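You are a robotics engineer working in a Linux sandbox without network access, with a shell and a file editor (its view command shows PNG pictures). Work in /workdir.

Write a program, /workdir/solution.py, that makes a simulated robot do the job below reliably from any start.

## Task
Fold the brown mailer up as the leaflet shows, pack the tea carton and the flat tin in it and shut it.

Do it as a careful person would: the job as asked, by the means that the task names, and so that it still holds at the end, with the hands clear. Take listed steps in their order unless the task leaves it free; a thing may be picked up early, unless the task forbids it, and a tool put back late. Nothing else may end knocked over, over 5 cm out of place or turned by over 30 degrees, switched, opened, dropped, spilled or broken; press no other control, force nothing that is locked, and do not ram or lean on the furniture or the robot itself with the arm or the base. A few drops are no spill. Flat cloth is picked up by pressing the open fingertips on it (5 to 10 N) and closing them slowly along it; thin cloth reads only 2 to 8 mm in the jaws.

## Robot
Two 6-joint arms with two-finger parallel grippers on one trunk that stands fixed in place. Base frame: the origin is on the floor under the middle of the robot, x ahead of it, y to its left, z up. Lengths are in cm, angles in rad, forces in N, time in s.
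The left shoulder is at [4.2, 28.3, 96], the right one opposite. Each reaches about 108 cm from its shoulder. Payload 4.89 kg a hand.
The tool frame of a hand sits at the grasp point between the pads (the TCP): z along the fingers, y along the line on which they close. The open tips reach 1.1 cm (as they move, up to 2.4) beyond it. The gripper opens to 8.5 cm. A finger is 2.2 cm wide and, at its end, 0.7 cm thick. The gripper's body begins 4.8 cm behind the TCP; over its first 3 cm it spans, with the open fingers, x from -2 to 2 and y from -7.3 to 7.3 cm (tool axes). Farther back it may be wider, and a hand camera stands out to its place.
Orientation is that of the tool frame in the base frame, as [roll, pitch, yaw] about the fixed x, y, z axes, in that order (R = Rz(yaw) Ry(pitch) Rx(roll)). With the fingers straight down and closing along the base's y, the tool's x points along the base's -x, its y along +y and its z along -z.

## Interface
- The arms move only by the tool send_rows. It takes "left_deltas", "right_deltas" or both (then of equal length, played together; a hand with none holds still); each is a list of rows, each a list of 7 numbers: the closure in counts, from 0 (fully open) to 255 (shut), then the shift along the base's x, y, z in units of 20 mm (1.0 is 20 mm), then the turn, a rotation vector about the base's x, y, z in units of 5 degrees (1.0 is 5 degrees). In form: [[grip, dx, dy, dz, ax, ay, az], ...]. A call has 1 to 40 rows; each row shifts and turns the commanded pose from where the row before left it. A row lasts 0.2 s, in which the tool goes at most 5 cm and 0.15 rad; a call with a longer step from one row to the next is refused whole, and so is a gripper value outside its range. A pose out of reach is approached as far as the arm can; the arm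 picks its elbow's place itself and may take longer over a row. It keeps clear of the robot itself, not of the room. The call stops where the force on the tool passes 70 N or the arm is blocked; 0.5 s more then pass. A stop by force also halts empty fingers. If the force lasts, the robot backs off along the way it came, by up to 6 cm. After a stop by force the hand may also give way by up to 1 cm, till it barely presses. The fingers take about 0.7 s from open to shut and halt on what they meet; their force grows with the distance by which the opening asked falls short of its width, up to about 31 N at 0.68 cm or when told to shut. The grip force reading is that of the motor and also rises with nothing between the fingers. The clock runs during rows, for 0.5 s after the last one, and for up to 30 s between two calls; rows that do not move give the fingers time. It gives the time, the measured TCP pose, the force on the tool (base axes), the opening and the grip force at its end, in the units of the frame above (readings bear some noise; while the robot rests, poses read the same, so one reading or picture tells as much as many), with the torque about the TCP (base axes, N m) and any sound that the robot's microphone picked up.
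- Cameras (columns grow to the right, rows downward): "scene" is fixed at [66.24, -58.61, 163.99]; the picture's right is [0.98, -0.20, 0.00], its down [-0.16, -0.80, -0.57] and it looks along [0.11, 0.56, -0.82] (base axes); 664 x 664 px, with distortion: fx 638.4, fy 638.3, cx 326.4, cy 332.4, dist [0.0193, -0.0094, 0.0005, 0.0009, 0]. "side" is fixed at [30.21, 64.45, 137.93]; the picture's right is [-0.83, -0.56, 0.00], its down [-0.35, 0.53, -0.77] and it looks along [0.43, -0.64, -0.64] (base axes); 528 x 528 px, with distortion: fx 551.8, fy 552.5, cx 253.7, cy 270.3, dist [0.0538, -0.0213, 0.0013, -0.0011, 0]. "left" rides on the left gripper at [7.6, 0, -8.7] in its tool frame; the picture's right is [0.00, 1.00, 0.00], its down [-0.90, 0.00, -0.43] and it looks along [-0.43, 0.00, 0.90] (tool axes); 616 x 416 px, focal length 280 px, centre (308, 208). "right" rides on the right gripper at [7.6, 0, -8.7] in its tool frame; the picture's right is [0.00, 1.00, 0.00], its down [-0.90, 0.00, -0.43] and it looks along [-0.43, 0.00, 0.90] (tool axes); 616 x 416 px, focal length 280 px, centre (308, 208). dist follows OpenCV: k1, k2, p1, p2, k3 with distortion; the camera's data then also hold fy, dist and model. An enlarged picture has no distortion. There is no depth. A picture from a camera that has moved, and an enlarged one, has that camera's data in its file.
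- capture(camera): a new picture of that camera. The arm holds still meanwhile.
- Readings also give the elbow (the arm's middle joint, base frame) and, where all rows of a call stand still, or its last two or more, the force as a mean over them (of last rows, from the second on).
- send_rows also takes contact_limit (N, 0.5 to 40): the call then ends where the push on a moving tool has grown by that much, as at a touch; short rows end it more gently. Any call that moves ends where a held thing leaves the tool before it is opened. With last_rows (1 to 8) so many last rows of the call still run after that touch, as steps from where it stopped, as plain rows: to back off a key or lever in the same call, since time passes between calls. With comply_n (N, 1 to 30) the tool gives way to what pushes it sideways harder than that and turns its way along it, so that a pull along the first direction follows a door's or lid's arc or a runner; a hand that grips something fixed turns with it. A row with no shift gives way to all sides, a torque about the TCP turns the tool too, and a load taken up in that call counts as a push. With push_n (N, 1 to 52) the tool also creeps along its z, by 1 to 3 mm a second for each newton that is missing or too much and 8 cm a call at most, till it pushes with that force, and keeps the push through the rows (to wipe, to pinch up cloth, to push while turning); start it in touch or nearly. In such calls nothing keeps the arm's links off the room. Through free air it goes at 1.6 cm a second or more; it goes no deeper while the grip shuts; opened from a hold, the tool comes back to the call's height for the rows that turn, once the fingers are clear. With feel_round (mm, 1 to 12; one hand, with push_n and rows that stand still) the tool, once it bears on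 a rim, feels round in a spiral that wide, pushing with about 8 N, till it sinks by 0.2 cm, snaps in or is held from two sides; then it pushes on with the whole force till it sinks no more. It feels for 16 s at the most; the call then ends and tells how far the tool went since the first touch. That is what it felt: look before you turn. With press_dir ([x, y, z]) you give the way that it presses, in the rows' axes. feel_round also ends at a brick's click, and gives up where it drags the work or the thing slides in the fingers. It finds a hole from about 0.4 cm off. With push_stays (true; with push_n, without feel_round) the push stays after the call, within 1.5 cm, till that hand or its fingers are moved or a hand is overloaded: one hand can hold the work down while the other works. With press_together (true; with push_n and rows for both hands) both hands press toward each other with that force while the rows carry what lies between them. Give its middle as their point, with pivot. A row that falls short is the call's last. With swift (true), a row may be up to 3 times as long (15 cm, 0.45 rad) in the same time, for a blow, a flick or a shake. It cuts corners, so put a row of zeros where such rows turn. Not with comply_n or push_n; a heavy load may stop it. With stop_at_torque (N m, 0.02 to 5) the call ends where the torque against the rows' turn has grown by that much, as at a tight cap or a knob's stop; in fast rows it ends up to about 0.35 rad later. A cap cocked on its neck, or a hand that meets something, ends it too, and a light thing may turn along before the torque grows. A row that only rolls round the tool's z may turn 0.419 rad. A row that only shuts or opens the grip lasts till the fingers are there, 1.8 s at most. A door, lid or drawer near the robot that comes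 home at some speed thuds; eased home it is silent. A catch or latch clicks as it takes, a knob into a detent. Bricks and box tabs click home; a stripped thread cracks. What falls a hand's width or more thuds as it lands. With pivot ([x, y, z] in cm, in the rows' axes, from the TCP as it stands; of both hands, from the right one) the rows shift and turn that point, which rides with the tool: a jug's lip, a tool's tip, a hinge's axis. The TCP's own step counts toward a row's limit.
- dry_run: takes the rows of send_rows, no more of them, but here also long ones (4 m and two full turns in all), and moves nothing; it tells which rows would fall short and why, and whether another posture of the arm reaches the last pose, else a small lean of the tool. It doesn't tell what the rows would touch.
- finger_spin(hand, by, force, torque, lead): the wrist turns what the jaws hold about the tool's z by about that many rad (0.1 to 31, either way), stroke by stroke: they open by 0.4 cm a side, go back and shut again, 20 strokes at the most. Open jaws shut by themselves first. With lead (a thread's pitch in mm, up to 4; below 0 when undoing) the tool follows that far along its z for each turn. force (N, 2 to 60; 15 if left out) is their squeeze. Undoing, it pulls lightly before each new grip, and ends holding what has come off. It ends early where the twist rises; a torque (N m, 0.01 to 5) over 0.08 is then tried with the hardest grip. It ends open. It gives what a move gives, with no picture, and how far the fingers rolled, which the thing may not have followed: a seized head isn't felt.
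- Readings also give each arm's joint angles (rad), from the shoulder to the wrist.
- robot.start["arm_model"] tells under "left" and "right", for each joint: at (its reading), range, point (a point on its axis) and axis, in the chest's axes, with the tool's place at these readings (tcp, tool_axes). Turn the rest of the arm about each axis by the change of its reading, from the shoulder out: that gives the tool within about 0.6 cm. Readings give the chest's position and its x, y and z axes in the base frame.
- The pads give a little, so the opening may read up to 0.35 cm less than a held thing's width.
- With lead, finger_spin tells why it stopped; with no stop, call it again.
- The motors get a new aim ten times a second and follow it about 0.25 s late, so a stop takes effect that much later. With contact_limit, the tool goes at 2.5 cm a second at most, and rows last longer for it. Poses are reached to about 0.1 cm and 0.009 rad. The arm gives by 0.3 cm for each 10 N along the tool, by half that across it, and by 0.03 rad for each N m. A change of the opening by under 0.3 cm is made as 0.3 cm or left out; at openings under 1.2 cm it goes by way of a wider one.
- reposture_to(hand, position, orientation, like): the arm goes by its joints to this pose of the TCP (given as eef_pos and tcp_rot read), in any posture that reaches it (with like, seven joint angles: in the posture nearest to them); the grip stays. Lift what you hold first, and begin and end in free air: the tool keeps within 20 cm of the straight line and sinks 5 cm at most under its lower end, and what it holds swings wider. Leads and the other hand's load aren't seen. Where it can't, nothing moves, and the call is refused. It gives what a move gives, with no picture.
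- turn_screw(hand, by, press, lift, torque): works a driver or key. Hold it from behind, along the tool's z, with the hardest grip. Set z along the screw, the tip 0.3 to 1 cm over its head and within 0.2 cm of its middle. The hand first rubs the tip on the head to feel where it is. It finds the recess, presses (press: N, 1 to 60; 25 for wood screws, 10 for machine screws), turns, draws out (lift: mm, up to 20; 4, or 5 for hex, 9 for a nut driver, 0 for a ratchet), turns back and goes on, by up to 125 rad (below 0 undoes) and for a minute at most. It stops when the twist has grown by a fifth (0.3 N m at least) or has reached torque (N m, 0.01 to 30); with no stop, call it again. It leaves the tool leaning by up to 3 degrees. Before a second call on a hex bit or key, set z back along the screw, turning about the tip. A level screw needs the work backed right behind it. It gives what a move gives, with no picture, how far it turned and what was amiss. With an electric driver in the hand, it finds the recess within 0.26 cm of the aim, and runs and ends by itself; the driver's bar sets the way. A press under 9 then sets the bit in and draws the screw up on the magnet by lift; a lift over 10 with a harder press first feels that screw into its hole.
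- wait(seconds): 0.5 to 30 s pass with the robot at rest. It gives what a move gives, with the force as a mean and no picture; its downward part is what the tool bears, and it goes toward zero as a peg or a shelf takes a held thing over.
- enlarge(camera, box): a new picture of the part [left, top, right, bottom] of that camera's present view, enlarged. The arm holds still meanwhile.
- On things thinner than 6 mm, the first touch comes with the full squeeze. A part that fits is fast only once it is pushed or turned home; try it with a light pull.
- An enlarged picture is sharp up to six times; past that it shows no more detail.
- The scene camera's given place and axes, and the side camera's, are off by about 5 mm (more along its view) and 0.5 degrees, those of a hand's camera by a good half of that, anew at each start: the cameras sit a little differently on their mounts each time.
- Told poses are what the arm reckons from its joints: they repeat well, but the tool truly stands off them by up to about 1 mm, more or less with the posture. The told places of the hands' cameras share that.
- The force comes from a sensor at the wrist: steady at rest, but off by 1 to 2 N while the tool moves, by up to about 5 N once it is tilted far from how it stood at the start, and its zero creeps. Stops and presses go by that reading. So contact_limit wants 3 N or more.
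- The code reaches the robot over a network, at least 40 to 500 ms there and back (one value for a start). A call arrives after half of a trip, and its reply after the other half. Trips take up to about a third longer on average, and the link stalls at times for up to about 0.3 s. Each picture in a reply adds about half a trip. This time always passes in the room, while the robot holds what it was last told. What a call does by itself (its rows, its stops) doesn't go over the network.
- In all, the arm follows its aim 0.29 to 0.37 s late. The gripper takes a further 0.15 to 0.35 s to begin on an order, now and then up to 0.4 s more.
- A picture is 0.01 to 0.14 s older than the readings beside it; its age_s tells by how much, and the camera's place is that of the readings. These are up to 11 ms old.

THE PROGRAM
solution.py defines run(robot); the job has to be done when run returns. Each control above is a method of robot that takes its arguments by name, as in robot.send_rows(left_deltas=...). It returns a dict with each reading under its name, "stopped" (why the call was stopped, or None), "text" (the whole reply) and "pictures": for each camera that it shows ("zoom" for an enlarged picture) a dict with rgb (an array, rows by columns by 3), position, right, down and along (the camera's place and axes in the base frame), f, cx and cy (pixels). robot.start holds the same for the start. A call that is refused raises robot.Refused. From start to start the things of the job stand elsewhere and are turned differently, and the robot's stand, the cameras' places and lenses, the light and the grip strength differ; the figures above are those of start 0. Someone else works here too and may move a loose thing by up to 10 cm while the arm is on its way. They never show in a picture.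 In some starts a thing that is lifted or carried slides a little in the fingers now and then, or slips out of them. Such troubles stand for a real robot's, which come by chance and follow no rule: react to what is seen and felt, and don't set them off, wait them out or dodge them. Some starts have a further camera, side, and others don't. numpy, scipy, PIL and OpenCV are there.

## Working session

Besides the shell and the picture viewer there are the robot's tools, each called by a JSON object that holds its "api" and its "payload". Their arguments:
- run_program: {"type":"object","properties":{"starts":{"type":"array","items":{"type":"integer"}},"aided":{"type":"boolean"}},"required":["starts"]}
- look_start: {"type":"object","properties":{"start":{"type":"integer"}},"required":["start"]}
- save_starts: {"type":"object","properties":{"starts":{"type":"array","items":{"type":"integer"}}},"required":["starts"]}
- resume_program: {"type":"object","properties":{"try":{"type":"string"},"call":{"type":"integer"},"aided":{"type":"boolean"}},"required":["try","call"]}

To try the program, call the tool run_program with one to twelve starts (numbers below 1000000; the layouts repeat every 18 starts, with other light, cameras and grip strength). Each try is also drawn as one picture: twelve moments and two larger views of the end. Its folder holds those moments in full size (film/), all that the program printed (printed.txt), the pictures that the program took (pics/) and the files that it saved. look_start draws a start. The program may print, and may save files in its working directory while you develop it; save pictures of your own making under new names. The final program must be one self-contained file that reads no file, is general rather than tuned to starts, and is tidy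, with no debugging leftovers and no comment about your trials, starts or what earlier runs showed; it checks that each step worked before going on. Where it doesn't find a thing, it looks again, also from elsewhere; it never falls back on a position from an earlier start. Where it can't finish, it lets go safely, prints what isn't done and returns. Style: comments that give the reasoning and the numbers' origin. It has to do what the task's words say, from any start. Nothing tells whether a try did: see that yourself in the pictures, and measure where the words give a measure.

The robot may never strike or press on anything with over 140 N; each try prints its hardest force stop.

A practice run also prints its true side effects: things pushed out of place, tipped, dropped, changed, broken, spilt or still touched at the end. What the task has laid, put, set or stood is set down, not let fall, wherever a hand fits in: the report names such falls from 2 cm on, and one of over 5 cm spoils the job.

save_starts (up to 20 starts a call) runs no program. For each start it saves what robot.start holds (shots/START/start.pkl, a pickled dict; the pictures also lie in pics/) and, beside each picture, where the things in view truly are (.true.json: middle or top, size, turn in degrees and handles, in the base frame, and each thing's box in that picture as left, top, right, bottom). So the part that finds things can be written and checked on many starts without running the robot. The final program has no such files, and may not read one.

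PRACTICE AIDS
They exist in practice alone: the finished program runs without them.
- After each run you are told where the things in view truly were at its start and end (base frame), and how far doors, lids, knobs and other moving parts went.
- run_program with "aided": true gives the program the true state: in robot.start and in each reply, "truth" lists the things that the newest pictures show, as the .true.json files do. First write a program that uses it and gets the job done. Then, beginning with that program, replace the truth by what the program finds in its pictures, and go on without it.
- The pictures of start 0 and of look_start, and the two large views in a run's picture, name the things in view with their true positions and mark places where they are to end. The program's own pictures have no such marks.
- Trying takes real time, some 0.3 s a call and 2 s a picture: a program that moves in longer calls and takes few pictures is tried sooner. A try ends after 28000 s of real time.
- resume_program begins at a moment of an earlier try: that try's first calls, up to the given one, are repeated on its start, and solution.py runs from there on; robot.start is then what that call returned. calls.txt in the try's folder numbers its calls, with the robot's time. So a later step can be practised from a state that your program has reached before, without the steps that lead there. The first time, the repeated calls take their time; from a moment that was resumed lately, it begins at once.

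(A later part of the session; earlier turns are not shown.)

View /workdir/dev/out/z.png

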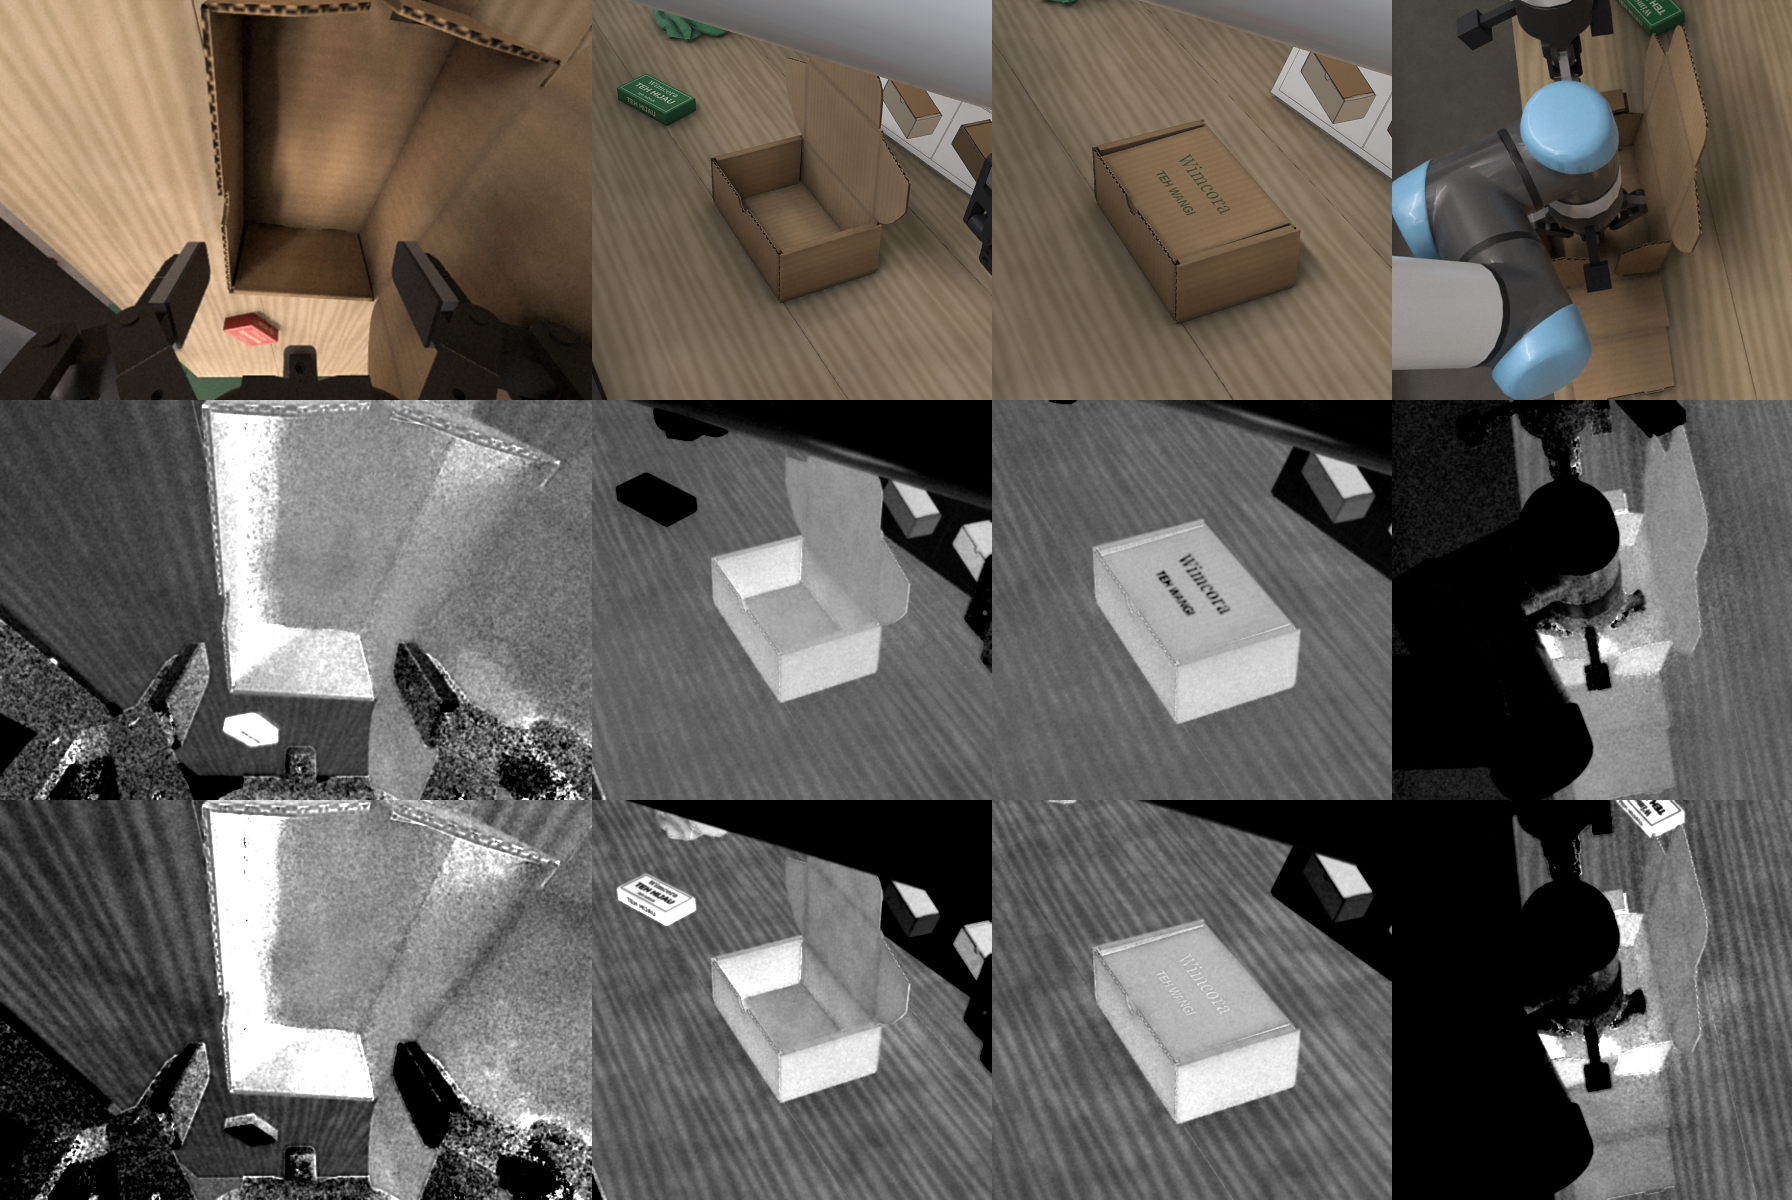

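```bash
cd /workdir/runs; for r in 015_start0 015_start11 015_start2 016_start12 014_start8 014_start14; do echo == $r; grep -E " (set|free|under|placed|wall|front|hook|down|pinch):|pry" $r/log.txt | sed -E 's/ H\([^)]*\)//; s/tip\([^)]*\)//; s/F\([^)]*\)//' | cut -c1-130 | head -24; done; sed -n 1,60p ../dev/sim.py | cut -c1-220
```

```text
== 015_start0
15 pry fz=0.1 z=-0.20 k=0.47:  w5.2  box(0.1 0.0 -0.3 0.0) 
26    set:  w5.0  box(0.4 0.0 -0.3 15.0) BW=15 LOW=2
28 under:  w8.5  box(0.4 0.0 -0.3 15.0) BW=15 LOW=2
39 pinch:  w0.3  box(5.5 0.1 -0.3 87.0) BW=87 FW=3
54 down:  w0.3  box(0.3 0.1 -0.3 0.0) BW=46 FW=89
58 placed:  w0.3  box(0.2 0.0 0.0 0.0) BW=42 FW=89
71 free:  w3.0  box(0.2 0.0 0.0 0.0) BW=43 FW=63
75 front:  w0.0  box(0.0 0.0 0.0 0.0) BW=43 FW=63
94 set:  w0.0  box(0.0 0.0 0.0 0.0) BW=43 FW=83
106 hook:  w0.0  box(0.0 0.0 0.2 0.0) BW=43 FW=83
118 down:  w0.0  box(0.0 0.0 0.2 0.0) BW=127 FW=83
135 set:  w0.0  box(0.0 0.0 0.2 0.0) BW=81 FW=83
152 set:  w0.0  box(0.0 0.0 0.0 0.0) BW=76 FW=83 RBE=86
170 set:  w0.0  box(0.1 0.0 0.0 0.0) BW=76 FW=81 RFE=87
196 set:  w0.0  box(0.0 0.0 0.0 0.0) BW=72 FW=81 LBE=85 RBE=86 RFE=87
214 set:  w0.0  box(0.0 0.0 0.0 0.0) BW=72 FW=79 LFE=87 RBE=86 RFE=87
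232 pry fz=2.3 z=-0.14 k=0.36:  w0.0  box(0.0 -0.1 0.2 0.0) BW=72 FW=79 LBE=85 LFE=87 RBE=86 RFE=87
244    set:  w0.0  box(0.1 -0.1 0.2 0.0) BW=72 FW=79 LBE=85 LFE=87 LIW=9 LWT=28 RBE=86 RFE=87
254 under:  w0.0  box(0.1 0.0 0.0 0.0) BW=72 FW=79 LBE=85 LFE=87 LIW=10 LWT=30 RBE=86 RFE=87
282 free:  w3.0  box(0.2 0.6 0.0 0.0) BW=74 FW=79 LBE=85 LFE=87 LIW=66 LOW=50 LWT=36 RBE=86 RFE=87
== 015_start11
14 pry fz=-0.2 z=-0.20 k=0.64:  w5.1  box(0.2 -0.0 -0.2 0.0) 
24    set:  w5.0  box(0.5 0.0 -0.2 15.0) BW=15 ROW=2
26 under:  w8.5  box(0.5 0.0 -0.2 15.0) BW=15 ROW=2
34 pinch:  w0.3  box(5.5 0.0 -0.2 86.0) BW=86 FW=4
48 down:  w0.3  box(0.1 -0.0 -0.2 0.0) BW=45 FW=89
51 placed:  w0.3  box(0.0 -0.1 0.0 0.0) BW=45 FW=89
62 free:  w3.0  box(0.0 -0.1 0.0 0.0) BW=45 FW=62
66 front:  w0.0  box(0.0 0.0 0.0 0.0) BW=45 FW=62
84 set:  w0.0  box(0.0 0.0 0.0 0.0) BW=45 FW=82
97 hook:  w0.0  box(0.0 0.0 -0.2 0.0) BW=45 FW=82
108 down:  w0.0  box(0.1 -0.0 -0.2 0.0) BW=128 FW=82
124 set:  w0.0  box(0.1 -0.0 -0.2 0.0) BW=82 FW=82
142 set:  w0.0  box(0.0 0.0 0.0 0.0) BW=76 FW=82 LBE=85
158 set:  w0.0  box(0.0 0.0 0.0 0.0) BW=76 FW=78 LFE=85
182 set:  w0.0  box(0.0 0.0 0.0 0.0) BW=72 FW=78 LBE=85 LFE=85 RBE=85
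198 set:  w0.0  box(0.0 0.0 0.0 0.0) BW=72 FW=79 LBE=85 LFE=85 RFE=86
213 pry fz=4.5 z=-0.07 k=0.36:  w0.0  box(0.0 0.1 -0.2 0.0) BW=72 FW=79 LBE=85 LFE=85 RBE=85 RFE=86
224    set:  w0.0  box(0.0 0.1 -0.2 0.0) BW=72 FW=79 LBE=85 LFE=85 RBE=85 RFE=86 RIW=9 RWT=28
233 under:  w0.0  box(0.0 0.0 0.0 0.0) BW=72 FW=79 LBE=85 LFE=85 RBE=85 RFE=86 RIW=9 RWT=30
256 free:  w3.0  box(0.1 -0.5 0.0 0.0) BW=76 FW=79 LBE=85 LFE=85 RBE=85 RFE=86 RIW=66 ROW=50 RWT=36
== 015_start2
12 pry fz=2.1 z=-0.15 k=0.36:  w5.1  box(0.0 0.0 -0.1 0.0) 
23    set:  w5.0  box(0.2 0.1 -0.1 15.0) BW=15 LOW=2 ROW=2
25 under:  w8.5  box(0.2 0.1 -0.1 14.0) BW=14 LOW=2
34 pinch:  w0.3  box(5.4 -0.1 -0.1 87.0) BW=87 FW=3
48 down:  w0.3  box(0.1 -0.0 -0.1 0.0) BW=46 FW=89
51 placed:  w0.3  box(0.0 0.0 0.0 0.0) BW=43 FW=90
63 free:  w3.0  box(0.0 0.0 0.0 0.0) BW=43 FW=63
66 front:  w0.0  box(0.0 0.0 -0.2 0.0) BW=43 FW=63
85 set:  w0.0  box(0.1 -0.0 -0.2 0.0) BW=43 FW=83
97 hook:  w0.0  box(0.0 0.0 0.0 0.0) BW=43 FW=83
107 down:  w0.0  box(0.0 0.0 0.0 0.0) BW=124 FW=83
123 set:  w0.0  box(0.0 0.0 0.0 0.0) BW=80 FW=83
139 set:  w0.0  box(0.0 0.0 0.0 0.0) BW=72 FW=83 RBE=87
155 set:  w0.0  box(0.0 0.0 0.0 0.0) BW=72 FW=80 RFE=83
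179 set:  w0.0  box(0.0 -0.1 0.0 0.0) BW=70 FW=80 LBE=86 RBE=87 RFE=83
195 set:  w0.0  box(0.1 -0.1 0.0 0.0) BW=70 FW=80 LFE=86 RBE=87 RFE=83
211 pry fz=10.7 z=0.14 k=0.36:  w0.0  box(-0.1 0.0 -0.2 0.0) BW=70 FW=80 LBE=86 LFE=86 RBE=87 RFE=83
221    set:  w0.0  box(-0.1 -0.1 -0.2 0.0) BW=70 FW=80 LBE=86 LFE=86 LIW=11 LWT=27 RBE=87 RFE=83
231 under:  w0.0  box(0.0 0.0 0.0 0.0) BW=70 FW=80 LBE=86 LFE=86 LIW=11 LWT=28 RBE=87 RFE=83
252 free:  w3.0  box(0.1 0.1 0.0 0.0) BW=72 FW=79 LBE=86 LFE=86 LIW=66 LOW=50 LWT=34 RBE=87 RFE=83
== 016_start12
14 pry fz=3.0 z=-0.12 k=0.36:  w5.1  box(0.1 -0.0 -0.0 0.0) 
25    set:  w5.0  box(0.3 -0.1 -0.0 15.0) BW=15 LOW=2 ROW=2
27 under:  w8.5  box(0.3 -0.1 -0.0 15.0) BW=15 ROW=2
36 pinch:  w0.3  box(5.5 -0.1 -0.0 87.0) BW=87 FW=3
52 down:  w0.3  box(0.2 -0.1 -0.0 0.0) BW=46 FW=89
56 placed:  w0.3  box(0.1 -0.1 0.0 0.0) BW=45 FW=89
68 free:  w3.0  box(0.1 0.0 0.0 0.0) BW=45 FW=63
72 front:  w0.0  box(0.0 0.0 0.0 0.0) BW=45 FW=63
94 set:  w0.0  box(0.0 0.0 0.0 0.0) BW=45 FW=89 LFE=-18 RFE=-18
107 hook:  w0.0  box(0.1 -0.0 -0.2 0.0) BW=45 FW=89 RFE=-18
118 down:  w0.0  box(0.1 -0.0 -0.2 0.0) BW=127 FW=89 RFE=-18
136 set:  w0.0  box(0.1 -0.0 -0.2 0.0) BW=89 FW=88 LBE=-16 L=2 RBE=-16 RFE=-18
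154 set:  w0.0  box(0.0 0.0 0.0 0.0) BW=84 FW=88 LBE=84 RBE=-16 RFE=-18
172 set:  w0.0  box(0.0 0.0 0.0 0.0) BW=84 FW=86 LFE=85 RBE=-16 RFE=-18
204 wall:  w0.0  box(0.0 0.0 0.0 0.0) BW=90 LBE=84 LFE=85 RBE=88
206 set:  w0.0  box(0.0 0.0 0.0 0.0) BW=90 FW=86 LBE=84 LFE=85 RBE=88
228 wall:  w0.0  box(0.0 0.0 0.0 0.0) FW=90 LBE=84 LFE=85 RBE=88 RFE=86
231 set:  w0.0  box(0.0 0.0 0.0 0.0) BW=90 FW=90 LBE=84 LFE=85 RFE=86
249 pry fz=1.9 z=-0.15 k=0.36:  w0.0  box(0.0 0.1 0.0 0.0) BW=90 FW=90 LBE=84 LFE=85 RBE=88 RFE=86
260    set:  w0.0  box(0.0 0.1 0.0 0.0) BW=90 FW=90 LBE=84 LFE=85 RBE=88 RFE=86 RIW=10 RWT=24
270 under:  w0.0  box(0.0 0.0 0.0 0.0) BW=90 FW=90 LBE=84 LFE=85 RBE=88 RFE=86 RIW=10 RWT=25
299 free:  w3.0  box(0.0 -0.2 0.0 0.0) BW=89 FW=89 LBE=84 LFE=85 RBE=88 RFE=86 RIW=49 ROW=52 RWT=57
== 014_start8
22    set:  w0.0  box(0.4 -0.1 -1.2 0.0) FW=3
39    set:  w0.0  box(0.1 -0.0 0.0 0.0) FW=3 LIW=3
58    set:  w0.0  box(0.0 0.0 -0.0 0.0) FW=3 RWT=2
== 014_start14
27    set:  w0.0  box(1.9 -0.3 -4.9 0.0) 
48    set:  w0.0  box(0.1 -0.1 -0.1 0.0) LIW=5
69    set:  w0.0  box(0.1 0.1 0.3 0.0) RIW=4
"""Local replica: blank, items, two compliant grippers; same send_rows interface."""
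import numpy as np, mujoco, pickle, json, cv2, time
from scipy.spatial.transform import Rotation as Rot
from scipy.spatial import ConvexHull
H=('left','right'); TZ=74.0
def mir(p): return [(u,-v) for u,v in p]
def box(u0,u1,v0,v1): return [(u0,v0),(u1,v0),(u1,v1),(u0,v1)]
def panels():
    P={}
    base=[box(-5.55,5.53,-8.15,8.15)]
    for s in(1,-1):
        base+=[box(-5.55,5.53,s*8.6,s*9.09)]+[box(a,b,s*8.15,s*8.6) for a,b in((-5.55,-4.05),(-1.75,1.75),(4.05,5.53))]
    P['base']=(None,None,None,base,0)
    P['front wall']=('base',(-5.55,0),(0,1),[box(-11.8,-5.55,1,8.75),box(-11.8,-5.55,-8.75,-1),box(-10.8,-5.55,-1,1)],17.5)
    P['back wall']=('base',(5.53,0),(0,-1),[box(5.53,11.84,-8.75,8.75)],17.5)
    P['lid']=('back wall',(11.84,0),(0,-1),[box(11.84,22.6,-7.95,7.95)],15.9)
    P['tuck flap']=('lid',(22.6,0),(0,-1),[[(22.6,-7.45),(26.2,-7.45),(27.2,-7.15),(27.9,-6.45),(28.2,-5.4),(28.2,5.4),(27.9,6.45),(27.2,7.15),(26.2,7.45),(22.6,7.45)]],14.9)
    ear=[(0,.43),(0,6.05),(2.6,5.85),(5.05,4.5),(5.05,.65),(4.7,.33)]
    for n,s in(('left',1),('right',-1)):
        f=(lambda p:p) if s>0 else mir
        P[n+' front ear']=('front wall',(0,s*8.74),(s,0),[f([(-5.55-h,8.74+l) for l,h in ear])],5.75)
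        P[n+' back ear']=('back wall',(0,s*8.74),(s,0),[f([(5.53+h,8.74+l) for l,h in ear])],5.75)
        P[n+' outer wall']=('base',(0,s*9.09),(s,0),[f([(-5.55,9.09),(5.53,9.09),(5.65,9.5),(5.65,15.37),(-5.65,15.37),(-5.65,9.5)])],11.1)
        P[n+' wall top']=(n+' outer wall',(0,s*15.37),(s,0),[f(box(-5.2,5.2,15.37,16.06))],10.4)
        tabs=[f([(k*1.85,22),(k*3.95,22),(k*3.75,22.3),(k*2.05,22.3)]) for k in(1,-1)]
        P[n+' inner wall']=(n+' wall top',(0,s*16.06),(s,0),[f([(-5.2,16.06),(5.2,16.06),(5,22),(-5,22)])]+tabs,10.4)
        P[n+' lid wing']=('lid',(0,s*7.95),(s,0),[f([(12.1,7.95),(12.6,9.6),(14,11.2),(16.5,13.2),(20.1,13.2),(21.9,7.95)])],9.8)
    return P
PAN=panels()
S=lambda a,k=0.01:' '.join('%.6g'%(x*k) for x in np.ravel(a))
def circ(y,z,r,n=8): return [(y+r*np.cos(a),z+r*np.sin(a)) for a in np.arange(n)*2*np.pi/n]
def prism(yz,x): return [(s*x,y,z) for y,z in yz for s in(1,-1)]
def cyl(r,z0,z1,n=14): return [(r*np.cos(a),r*np.sin(a),z) for a in np.arange(n)*2*np.pi/n for z in(z0,z1)]
def cube(c,h,R=np.eye(3)): return [tuple(np.array(c)+R@(np.array([i,j,k])*h)) for i in(1,-1) for j in(1,-1) for k in(1,-1)]
CR=np.array([[0.9,0,0.43],[0,1,0],[-0.43,0,0.9]]).T
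GM=dict(base=cyl(3.75,-1,3.8)+prism([(4.2,5.5),(-4.2,5.5),(1.8,9.0),(-1.8,9.0),(3.6,7),(-3.6,7)],1.5),
  wrist=cyl(3.9,-14,-1), driver=prism(circ(0,0,.7)+circ(3.15,-.37,.6),.5), coupler=prism(circ(0,0,.6)+circ(.61,4.72,.6),1.35),
  spring=prism(circ(0,0,.6)+circ(3.7,4.4,.6),1.9),
  follower=prism(circ(0,0,.6)+circ(-1.8,.65,.6),1.3)+prism([(-1.25,3.7),(-1.42,4.45),(-1.8,4.45)],.75),
  small=cube((-4.2,0,3.64),np.array([1.1,1.35,2.0])), cam=cube((7.6+.43*1.6,0,5.14-.9*1.6),np.array([1.4,2.1,1.4]),Rot.from_euler('y',-25.5,degrees=True).as_matrix()),
  brk=[(x,y,z+d) for x,z in((3.5,1.3),(7.3,3.1)) for y in(1,-1) for d in(.4,-.4)])
def xml(lay,mu):
    A=[];mesh=lambda n,v:A.append(f'<mesh name="{n}" vertex="{S(v)}"/>')
    for n,v in GM.items(): mesh('g'+n,v)
    def panel(n,org):
        par,pt,ax,polys,L=PAN[n]; k=n.replace(' ','_')
        o=np.array(pt if pt else (0,0),float)
        if par is None:
            q=Rot.from_euler('z',lay['yaw'],degrees=True).as_quat()[[3,0,1,2]]
            s=f'<body name="{k}" pos="{S([*lay["xy"],TZ+.15])}" quat="{S(q,1)}"><joint type="free" armature="0.00002"/>'
        else:
            s=f'<body name="{k}" pos="{S([*(o-org),0])}"><joint name="{k}" axis="{ax[0]} {ax[1]} 0" armature="0.00004" damping="0.003" frictionloss="{0.00075*L}" stiffness="1"/>'
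        for i,p in enumerate(polys):
            p=np.array(p)-o
            if len(p)==4 and len(set(p[:,0].round(3)))==2 and len(set(p[:,1].round(3)))==2:
                s+=f'<geom class="card" type="box" pos="{S([*p.mean(0),0])}" size="{S([*np.ptp(p,axis=0)/2,.15])}"/>'
            else:
                mesh(f'{k}{i}',[(a,b,z) for a,b in p for z in(-.15,.15)]); s+=f'<geom class="card" type="mesh" mesh="{k}{i}"/>'
        for c in PAN:
            if PAN[c][0]==n: s+=panel(c,o)
```

```bash
cd /workdir/dev; sed -n 60,251p sim.py | cut -c1-200; cat kin.py | cut -c1-220
```

```text
            if PAN[c][0]==n: s+=panel(c,o)
        return s+'</body>'
    B=panel('base',None); EQ='';EX='';AC='';TE=''
    for n,(xy,yaw,size,m) in lay['items'].items():
        q=Rot.from_euler('z',yaw,degrees=True).as_quat()[[3,0,1,2]]
        B+=f'<body name="{n}" pos="{S([*xy,TZ+size[2]/2])}" quat="{S(q,1)}"><joint type="free"/><geom type="box" size="{S(np.array(size)/2)}" mass="{m}" rgba="{"0.1 0.6 0.2 1" if n[0]=="t" else "0.8 0
    for h,ct,ca,col in(('left',2,5,'.3 .35 .6 1'),('right',4,3,'.55 .3 .3 1')):
        g=lambda m:f'<geom type="mesh" mesh="g{m}" mass="0" contype="{ct}" conaffinity="{ca}" rgba="{col}" friction="0.5" priority="1"/>'
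        I=lambda m,p,d:f'<inertial mass="{m}" pos="{p}" diaginertia="{d} {d} {d}"/>'
        F=''
        for f,q in(('a','1 0 0 0'),('b','0 0 0 1')):
            k=h+f; s=1 if f=='a' else -1
            pad=''.join(f'<geom type="box" pos="0 -0.0026 {z}" size="0.011 0.004 0.009375" mass="0" friction="{fr}" priority="1" contype="{ct}" conaffinity="{ca}" rgba=".8 .8 .8 1"/>' for z,fr in((0.0
            F+=f'''<body name="{k}d" pos="0 {s*0.0306011} 0.054904" quat="{q}" gravcomp="1">{I(.009,'0 .0177 .001',2e-6)}<joint name="{k}d" axis="1 0 0" range="0 0.8" armature="0.005" damping="0.1" so
            <body name="{k}c" pos="0 0.0315 -0.0037" gravcomp="1">{I(.014,'0 .003 .023',4e-6)}<joint axis="1 0 0" range="-0.02 0" armature="0.001" solimplimit="0.95 0.99 0.001" solreflimit="0.005 1"/>
            <body name="{k}s" pos="0 {s*0.0132} 0.0609" quat="{q}" gravcomp="1">{I(.022,'0 .018 .021',8e-6)}<joint axis="1 0 0" range="-0.2967 0.8" armature="0.001" stiffness="0.05" springref="2.62" d
            <body name="{k}f" pos="0 0.055 0.0375" gravcomp="1">{I(.0125,'0 -.011 .0125',2.5e-6)}<joint axis="1 0 0" range="-0.872664 0.872664" armature="0.001" pos="0 -0.018 0.0065" solimplimit="0.95
            <body name="{k}p" pos="0 -0.0189 0.01352" gravcomp="1">{I(.0035,'0 -.0025 .0185',4e-7)}{pad}</body></body></body>'''
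            EQ+=f'<connect anchor="0 0 0" body1="{k}f" body2="{k}c" solimp="0.95 0.99 0.001" solref="0.005 1"/>'
        EQ+=f'<joint joint1="{h}ad" joint2="{h}bd" solimp="0.95 0.99 0.001" solref="0.005 1"/>'
        TE+=f'<fixed name="{h}"><joint joint="{h}ad" coef="0.5"/><joint joint="{h}bd" coef="0.5"/></fixed>'
        AC+=f'<general name="{h}" tendon="{h}" biastype="affine" forcerange="-3.6 3.6" gainprm="60 0 0" biasprm="0 -60 -3"/>'
        J=''.join(f'<joint name="{h}t{i}" type="slide" axis="{a}" stiffness="{k}" damping="250"/>' for i,(a,k) in enumerate((('1 0 0',4000),('0 1 0',4000),('0 0 1',3333))))
        J+=''.join(f'<joint axis="{a}" stiffness="33" damping="1.5" armature="0.01"/>' for a in('1 0 0','0 1 0','0 0 1'))
        B+=f'''<body name="{h}car" pos="0 0 2" gravcomp="1"><joint name="{h}car" type="free"/>{I(1e5,'0 0 0',1e4)}
        <body name="{h}" gravcomp="1">{J}{I(1,'0 0 0',.002)}<body name="{h}base" pos="0 0 -0.1384">{I(.001,'0 0 0',1e-6)}{''.join(g(m) for m in('base','wrist','small','cam','brk'))}{F}</body></body></
    e=lay['edge']
    c,y=lay['leaflet']; Q=Rot.from_euler('z',y+90,degrees=True); mesh('leaf',[Q.apply([a,b,z])+[c[0],c[1],TZ] for b in(-21,21) for a,z in((-9.65,0),(9.65,26.5),(9.65,0))])
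    B+='<body name="leaflet"><geom type="mesh" mesh="leaf" contype="1" conaffinity="7" rgba=".9 .9 .9 1" group="3"/></body>'
    B+=f'<geom name="table" type="box" pos="{S([e+40,0,TZ-2])}" size="{S([40,75,2])}" friction="{mu["table"]}" priority="2" contype="1" conaffinity="7" rgba=".75 .7 .6 1"/>'
    return f'''<mujoco><compiler angle="radian"/><option timestep="0.001" integrator="implicitfast" cone="elliptic" impratio="10" iterations="60" noslip_iterations="2" tolerance="1e-12"><flag multiccd
    <default><geom solref="0.003 1" solimp="0.97 0.998 0.0003" friction="0.3"/><default class="card"><geom density="200" contype="1" conaffinity="7" friction="{mu['card']}" rgba=".7 .5 .3 1"/></defaul
    <asset>{''.join(A)}</asset><worldbody>{B}</worldbody><tendon>{TE}</tendon><equality>{EQ}</equality><actuator>{AC}</actuator></mujoco>'''
def EDGE(m):
    a=np.radians(m['yaw']+90); P=np.vstack([p for v in PAN.values() for p in v[3]]); return m['centre'][0]+max((P@[np.cos(a),-np.sin(a)]).min()-.5,-17)
def layout(n):
    s=pickle.load(open(f'/workdir/shots/{n%18}/start.pkl','rb')); T={}
    import glob
    for f in glob.glob(f'/workdir/shots/{n%18}/pics/*.true.json'):
        for t in json.load(open(f))['things']: T[t['name']]=t
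    m=T['brown mailer']
    it={}
    for k,nm,size,ms,side in(('tea','tea carton',(10,5.4,2),.04,1),('flat','flat tin',(8,5,1.9),.06,-1)):
        t=T.get(nm); it[k]=(t['centre'][:2],t['yaw'],t['size'],ms) if t else ([m['centre'][0],m['centre'][1]+side*32],0,size,ms)
    lf=T.get('mailer leaflet'); lf=(lf['centre'],lf['yaw']) if lf else ([m['centre'][0]+42,m['centre'][1]+4],-86)
    return dict(leaflet=lf,xy=m['centre'][:2],yaw=m['yaw']+90,edge=EDGE(m),items=it,start=s)
class Refused(Exception): pass
class Sim:
    Refused=Refused; quiet=0
    def __init__(s,n=11,keep=.64,stiff=1.0,card=.45,table=.3,pad=.55,lay=None,arms=True):
        s.lay=layout(n); s.lay.update(lay or {})
        s.m=m=mujoco.MjModel.from_xml_string(xml(s.lay,dict(card=card,table=table,pad=pad))); s.d=d=mujoco.MjData(m)
        s.names=[n for n in PAN if PAN[n][0]]; s.jid=np.array([m.joint(n.replace(' ','_')).id for n in s.names]); s.qa=m.jnt_qposadr[s.jid]
        s.My=np.array([PAN[n][4] for n in s.names])*0.01*stiff*.92; s.keep=keep; s.hi=np.full(len(s.names),14.5); s.lo=0*s.hi
        s.cmd={};s.car={};s.goal={};s.gq={h:0.0 for h in H}; s.log=[]; s.maxf=0; s.film=[]; s.watch=None; s.warn=set(); s.gnext={h:[] for h in H}
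        for h in H:
            st=s.lay['start']; p=np.array(st[h+'_eef_pos']); R=Rot.from_euler('xyz',st[h+'_tcp_rot'])
            j=m.joint(h+'car'); s.car[h]=(j.qposadr[0],j.dofadr[0]); a=s.car[h][0]
            d.qpos[a:a+3]=p/100; d.qpos[a+3:a+7]=R.as_quat()[[3,0,1,2]]; s.cmd[h]=(p,R); s.goal[h]=0.0
        s.arms=None
        if arms:
            from arms import Arms
            s.arms=Arms(s.lay['start'])
        s.crease(); s.run(20); s.start=s.reply(); s.start['arm_model']=s.lay['start']['arm_model']
    def save(s): return pickle.dumps((s.d.qpos.copy(),s.d.qvel.copy(),s.d.time,s.hi,s.lo,s.cmd,s.goal,s.gq,s.arms and s.arms.q))
    def load(s,b):
        q,v,s.d.time,s.hi,s.lo,s.cmd,s.goal,s.gq,aq=pickle.loads(b); s.d.qpos[:]=q; s.d.qvel[:]=v
        if s.arms and aq: s.arms.q=aq
        s.crease(); mujoco.mj_forward(s.m,s.d); am=s.start['arm_model']; s.start=s.reply(); s.start['arm_model']=am
    def crease(s,dt=0):
        th=np.degrees(s.d.qpos[s.qa]); y=14.5; im=s.keep-.085
        s.hi=np.maximum(s.hi,th); s.lo=np.where(th>=s.hi-1e-9,np.maximum(s.lo,im*(th-y)),s.lo)
        t=s.keep*(th-y); s.lo=np.where(t>s.lo,s.lo+(t-s.lo)*min(1,dt/3),s.lo)
        back=th<s.lo-y; s.lo=np.where(back,th+y,s.lo); s.hi=np.where(back,np.maximum(y,np.minimum(s.hi,s.lo/im+y)),s.hi)
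        M=s.My*np.interp(s.hi,[14.5,20,45],[1.3,1.38,1.1]); span=s.hi-im*(s.hi-y)
        s.m.qpos_spring[s.qa]=np.radians(s.lo); s.m.jnt_stiffness[s.jid]=M/np.radians(span)
    def carpose(s,h):
        a=s.car[h][0]; q=s.d.qpos; return q[a:a+3]*100,Rot.from_quat(q[a+3:a+7][[1,2,3,0]])
    def aim(s,h,p,R,T):
        c,Rc=s.carpose(h); b=s.car[h][1]; s.d.qvel[b:b+3]=(p-c)/100/T; s.d.qvel[b+3:b+6]=(Rc.inv()*R).as_rotvec()/T
    def run(s,n,chk=None):
        for i in range(n):
            for k,h in enumerate(H):
                while s.gnext[h] and s.gnext[h][0][0]<=s.d.time: s.goal[h]=s.gnext[h].pop(0)[1]
                s.gq[h]+=np.clip(s.goal[h]-s.gq[h],-.0115,.0115); s.d.ctrl[k]=s.gq[h]
            mujoco.mj_step(s.m,s.d,10); s.crease(.01)
            if chk and i%2 and chk(): return True
        if s.watch: s.watch(s)
    def force(s,h):
        a=s.car[h][0]+7; return s.d.body(h+'car').xmat.reshape(3,3)@(s.d.qpos[a:a+3]*[4000,4000,3333])
    def torque(s,h):
        a=s.car[h][0]+10; return s.d.body(h+'car').xmat.reshape(3,3)@(s.d.qpos[a:a+3]*33)
    def width(s,h):
        R=s.d.body(h).xmat.reshape(3,3); f=lambda k:s.d.body(h+k+'p').xpos+s.d.body(h+k+'p').xmat.reshape(3,3)@[0,-.0066,.028]
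        return max(0,100*(f('a')-f('b'))@R[:,1])
    def angles(s): return dict(zip(s.names,np.degrees(s.d.qpos[s.qa])))
    def reply(s,stopped=None,text=''):
        r=dict(stopped=stopped,text=text,clock=s.d.time,pictures={})
        for k,h in enumerate(H):
            b=s.d.body(h); r[h+'_eef_pos']=list((b.xpos*100).round(2)); r[h+'_tcp_rot']=list(Rot.from_matrix(b.xmat.reshape(3,3)).as_euler('xyz').round(3))
            r[h+'_force']=list(s.force(h).round(2)); r[h+'_ft_torque']=list(s.torque(h).round(2)); r[h+'_width']=round(s.width(h),2); r[h+'_finger_force']=abs(s.d.actuator_force[k])/3.6*31
            r[h+'_joint angles']=list(s.arms.q7(h)) if s.arms else [0]*7
        T=[]
        for n,b in(('brown mailer','base'),('tea carton','tea'),('flat tin','flat')):
            b=s.d.body(b); R=b.xmat.reshape(3,3); y=np.degrees(np.arctan2(R[1,0],R[0,0]))
            T.append(dict(name=n,size=(10,5.4,2) if n[0]=='t' else (8,5,1.9),centre=(b.xpos*100).round(2).tolist(),yaw=round(y-90*(n[0]=='b'),2),tilt=round(np.degrees(np.arccos(min(1,R[2,2]))),1)))
        for n,a in s.angles().items():
            j=s.d.joint(n.replace(' ','_')); T.append(dict(name='brown mailer '+n,now=a,pivot=list(j.xanchor*100),axis=list(j.xaxis)))
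        r['truth']=T; return r
    def q_of(s,g):
        if g>=255: return 0.87
        w=8.5*(1-g/255); return np.radians(40.06)-np.arcsin((w/2-.55)/5.75)
    def send_rows(s,left_deltas=None,right_deltas=None,contact_limit=None,**kw):
        assert not kw,kw
        rows={h:np.array(r,float) for h,r in zip(H,(left_deltas,right_deltas)) if r is not None}; N=len(next(iter(rows.values())))
        for r in rows.values():
            if not 1<=N<=40 or len(r)!=N or np.linalg.norm(r[:,1:4],axis=1).max()>2.5001 or np.linalg.norm(r[:,4:],axis=1).max()>1.72: raise Refused('row too long')
        f0={h:s.force(h) for h in H}; stop=None; text=''
        for i in range(N):
            T=.2; new=dict(s.cmd); mov={}
            for h,r in rows.items():
                p,R=s.cmd[h]; new[h]=(p+r[i,1:4]*2,Rot.from_rotvec(np.radians(r[i,4:]*5))*R); L=np.linalg.norm(r[i,1:4])*2
                q=s.q_of(r[i,0]); last=s.gnext[h][-1][1] if s.gnext[h] else s.goal[h]
                if q!=last:
                    s.gnext[h].append((s.d.time,q))
                    if not r[i,1:].any(): T=max(T,abs(q-last)/1.15+.1)
                if L>1e-6: mov[h]=r[i,1:4]*2/L
                if contact_limit: T=max(T,L/2.5)
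            if s.arms:
                for w in s.arms.step({h:(p,R.as_matrix()) for h,(p,R) in new.items()},{h:s.width(h) for h in H}):
                    if w[0] not in s.warn: s.warn.add(w[0]); print('  !! ARMS t=%.1f'%s.d.time,w)
            n=int(round(T/.01))
            for h in H: s.aim(h,*new[h],n*.01)
            def chk():
                for h in H:
                    f=s.force(h); a=np.linalg.norm(f); s.maxf=max(s.maxf,a)
                    if a>70 or contact_limit and h in mov and -(f-f0[h])@mov[h]>contact_limit: return True
            if s.run(n,chk):
                stop='contact'; s.cmd={h:s.carpose(h) for h in H}
                for h in mov: s.cmd[h]=(s.cmd[h][0]+(s.force(h)-f0[h])/50*.7,s.cmd[h][1])
                break
            s.cmd=new
        for h in H: s.aim(h,*s.cmd[h],.1)
        s.run(10)
        for h in H: s.aim(h,*s.cmd[h],.4)
        s.run(40); return s.reply(stop,text)
    def wait(s,seconds):
        for h in H: s.aim(h,*s.cmd[h],1)
        s.run(100)
        for h in H: s.aim(h,*s.cmd[h],.3)
        s.crease(3*(1-np.exp(-max(0,seconds-1.3)/3))); s.run(30); return s.reply()
    def contacts(s,least=.2):
        o={}; f=np.zeros(6)
        for i,c in enumerate(s.d.contact):
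            mujoco.mj_contactForce(s.m,s.d,i,f); k=tuple(s.m.body(s.m.geom_bodyid[g]).name for g in c.geom); o[k]=o.get(k,0)+f[0]
        return {'-'.join(k):round(float(v),1) for k,v in o.items() if v>least and not(s.quiet and all(('wall' in n or 'ear' in n or n in('base','tea','flat')) for n in k) or s.quiet and k[0]=='front_w
    def solids(s):
        m,d=s.m,s.d
        if not hasattr(s,'hulls'):
            s.hulls=[]
                if m.geom_type[g]==7: k=m.geom_dataid[g]; V=m.mesh_vert[m.mesh_vertadr[k]:m.mesh_vertadr[k]+m.mesh_vertnum[k]].astype(float)
                else: V=np.array(cube((0,0,0),m.geom_size[g]))
                s.hulls.append(faces(V*100))
        return [([(P@d.geom_xmat[g].reshape(3,3).T+d.geom_xpos[g]*100) for P in F],m.geom_rgba[g,:3],m.geom(g).name=='table') for g,F in enumerate(s.hulls) if m.geom_group[g]!=3]
    def draw(s,az=-40,el=25,rad=20,c=None,n=400,label=''):
        b=s.d.body('base'); B=b.xmat.reshape(3,3); yaw=np.arctan2(B[1,0],B[0,0]); C=b.xpos*100+Rot.from_euler('z',yaw).apply(c if c is not None else (0,0,7))
        return render(s.solids(),C,yaw+np.radians(az),np.radians(el),rad,n,label)
def faces(V):
    hull=ConvexHull(V); out=[]; seen=[]
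    for e in hull.equations:
        if any(np.allclose(e,k,atol=1e-3) for k in seen): continue
        seen.append(e); P=V[np.abs(V@e[:3]+e[3])<2e-3]; c=P.mean(0); a=P[0]-c; b=np.cross(e[:3],a)
        out.append(P[np.argsort(np.arctan2((P-c)@b,(P-c)@a))])
    return out
def render(solids,C,az,el,rad,n,label=''):
    f=np.array([np.cos(az)*np.cos(el),np.sin(az)*np.cos(el),-np.sin(el)]); r=np.array([np.sin(az),-np.cos(az),0]); M=np.array([r,np.cross(f,r),f]); k=n/2/rad
    im=np.full((n,n,3),235,np.uint8); Z=np.full((n,n),1e9,np.float32); ID=np.zeros((n,n),np.int32); Lg=np.array([-.3,-.6,-.74]); fid=0
    for F,col,tab in solids:
        for P in F:
            Q=(P-C)@M.T; N=np.cross(Q[1]-Q[0],Q[2]-Q[0]); N/=np.linalg.norm(N)+1e-12
            if N[2]>-1e-3: continue
            p=Q[:,:2]*k+n/2; x0,y0=np.maximum(p.min(0).astype(int),0); x1,y1=np.minimum(p.max(0).astype(int)+2,n)
            if x1<=x0 or y1<=y0: continue
            mk=np.zeros((y1-y0,x1-x0),np.uint8); cv2.fillConvexPoly(mk,((p-[x0,y0])*16).astype(np.int32),1,8,4)
            xs=(np.arange(x0,x1)-n/2)/k; ys=(np.arange(y0,y1)-n/2)/k
            z=np.clip((N@Q[0]-N[0]*xs[None]-N[1]*ys[:,None])/N[2],Q[:,2].min(),Q[:,2].max()); w=(mk>0)&(z<Z[y0:y1,x0:x1]); fid+=1
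            Z[y0:y1,x0:x1][w]=z[w]; ID[y0:y1,x0:x1][w]=fid; im[y0:y1,x0:x1][w]=np.clip(255*col*(.6+.6*max(0,N@Lg)),0,255)
    e=(ID!=np.roll(ID,1,0))|(ID!=np.roll(ID,1,1)); im[e]=im[e]*.6
    cv2.putText(im,label,(3,14),0,.45,(0,0,255),1); return im
def sheet(ims,path,cols=4):
    ims=list(ims)+[ims[0]*0]*(-len(ims)%cols); cv2.imwrite(path,np.vstack([np.hstack(ims[i:i+cols]) for i in range(0,len(ims),cols)])[...,::-1])
"""replays recorded box-frame paths (out/NAME.path) through the arms of all layouts"""
import sys,pickle,numpy as np
from sim import layout,H
from arms import Arms,Rot
def frame(n):
    L=layout(n); return L,np.array([*L['xy'],74.]),Rot.from_euler('z',L['yaw'],degrees=True).as_matrix()
def choose(L): return 1 if L['yaw']<0 else -1
if __name__=='__main__':
    rec=[x for f in sys.argv[1].split(',') for x in pickle.load(open(f'out/{f}.path','rb'))]
    first=sys.argv[1][0]=='a'
    if first: rec=rec[:[t for t,p in rec].index('placed')]
    for n in range(18) if first else [(44,-7,1),(44,-7,-1),(44,3,1),(56,-7,1),(56,-7,-1),(64,-3,1),(64,-3,-1)]:
        if first: L,O,B=frame(n); s0=choose(L)
        else: L=layout(11); L.update(xy=n[:2],yaw=0); O=np.array([*n[:2],74.]); B=np.eye(3); s0=n[2]
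        pass; M=np.diag([1,s0,1]); A=Arms(L['start']); seen={}; least=(9,''); j6=0
        cur={h:(np.array(L['start'][h+'_eef_pos']),Rot.from_euler('xyz',L['start'][h+'_tcp_rot']).as_matrix()) for h in H}; W={h:8.5 for h in H}
        for tag,P in rec:
            new=dict(cur)
            for k,(p,R,w) in P.items(): h='left' if k*s0>0 else 'right'; new[h]=(O+B@M@p,B@M@R@M); W[h]=w
            d={h:(new[h][0]-cur[h][0],Rot.from_matrix(new[h][1]@cur[h][1].T).as_rotvec()) for h in H}
            m=int(max(1,*(np.linalg.norm(a)/4+np.linalg.norm(b)/.3 for a,b in d.values())))
            for t in np.arange(1,m+1)/m:
                ps={h:(cur[h][0]+t*d[h][0],Rot.from_rotvec(t*d[h][1]).as_matrix()@cur[h][1]) for h in H}; q0=dict(A.q)
                for w in A.step(ps,W):
                    k=w[0].replace('left','L').replace('right','R'); 
                    if 'limit 2' not in k: seen.setdefault(tag,{}); seen[tag][k]=min(seen[tag].get(k,9),w[1]) if 'near' in k else ''
                    if 'reach' in k: h=w[0].split()[0]; A.q[h]=q0[h]
                for h in H:
                    if A.q[h][2]<least[0]: least=(round(A.q[h][2],2),tag)
                    j6=max(j6,abs(A.q[h][5]))
                    T=lambda *x:ps[h][0]+ps[h][1]@np.array(x)
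                    lim=min(T(0,0,-26)[0]-18.5,T(0,0,0)[0]-(18 if T(0,0,0)[2]<86 else 10))
                    if lim<0: seen.setdefault(tag,{})['pedestal']=round(min(seen.get(tag,{}).get('pedestal',0),lim))
            cur=new
        print(n,L['xy'],L['yaw'],'elbow',*least,'j6 %.1f'%j6,'; '.join(t+': '+', '.join(f'{k} {v}' for k,v in x.items()) for t,x in seen.items())[:400])
```

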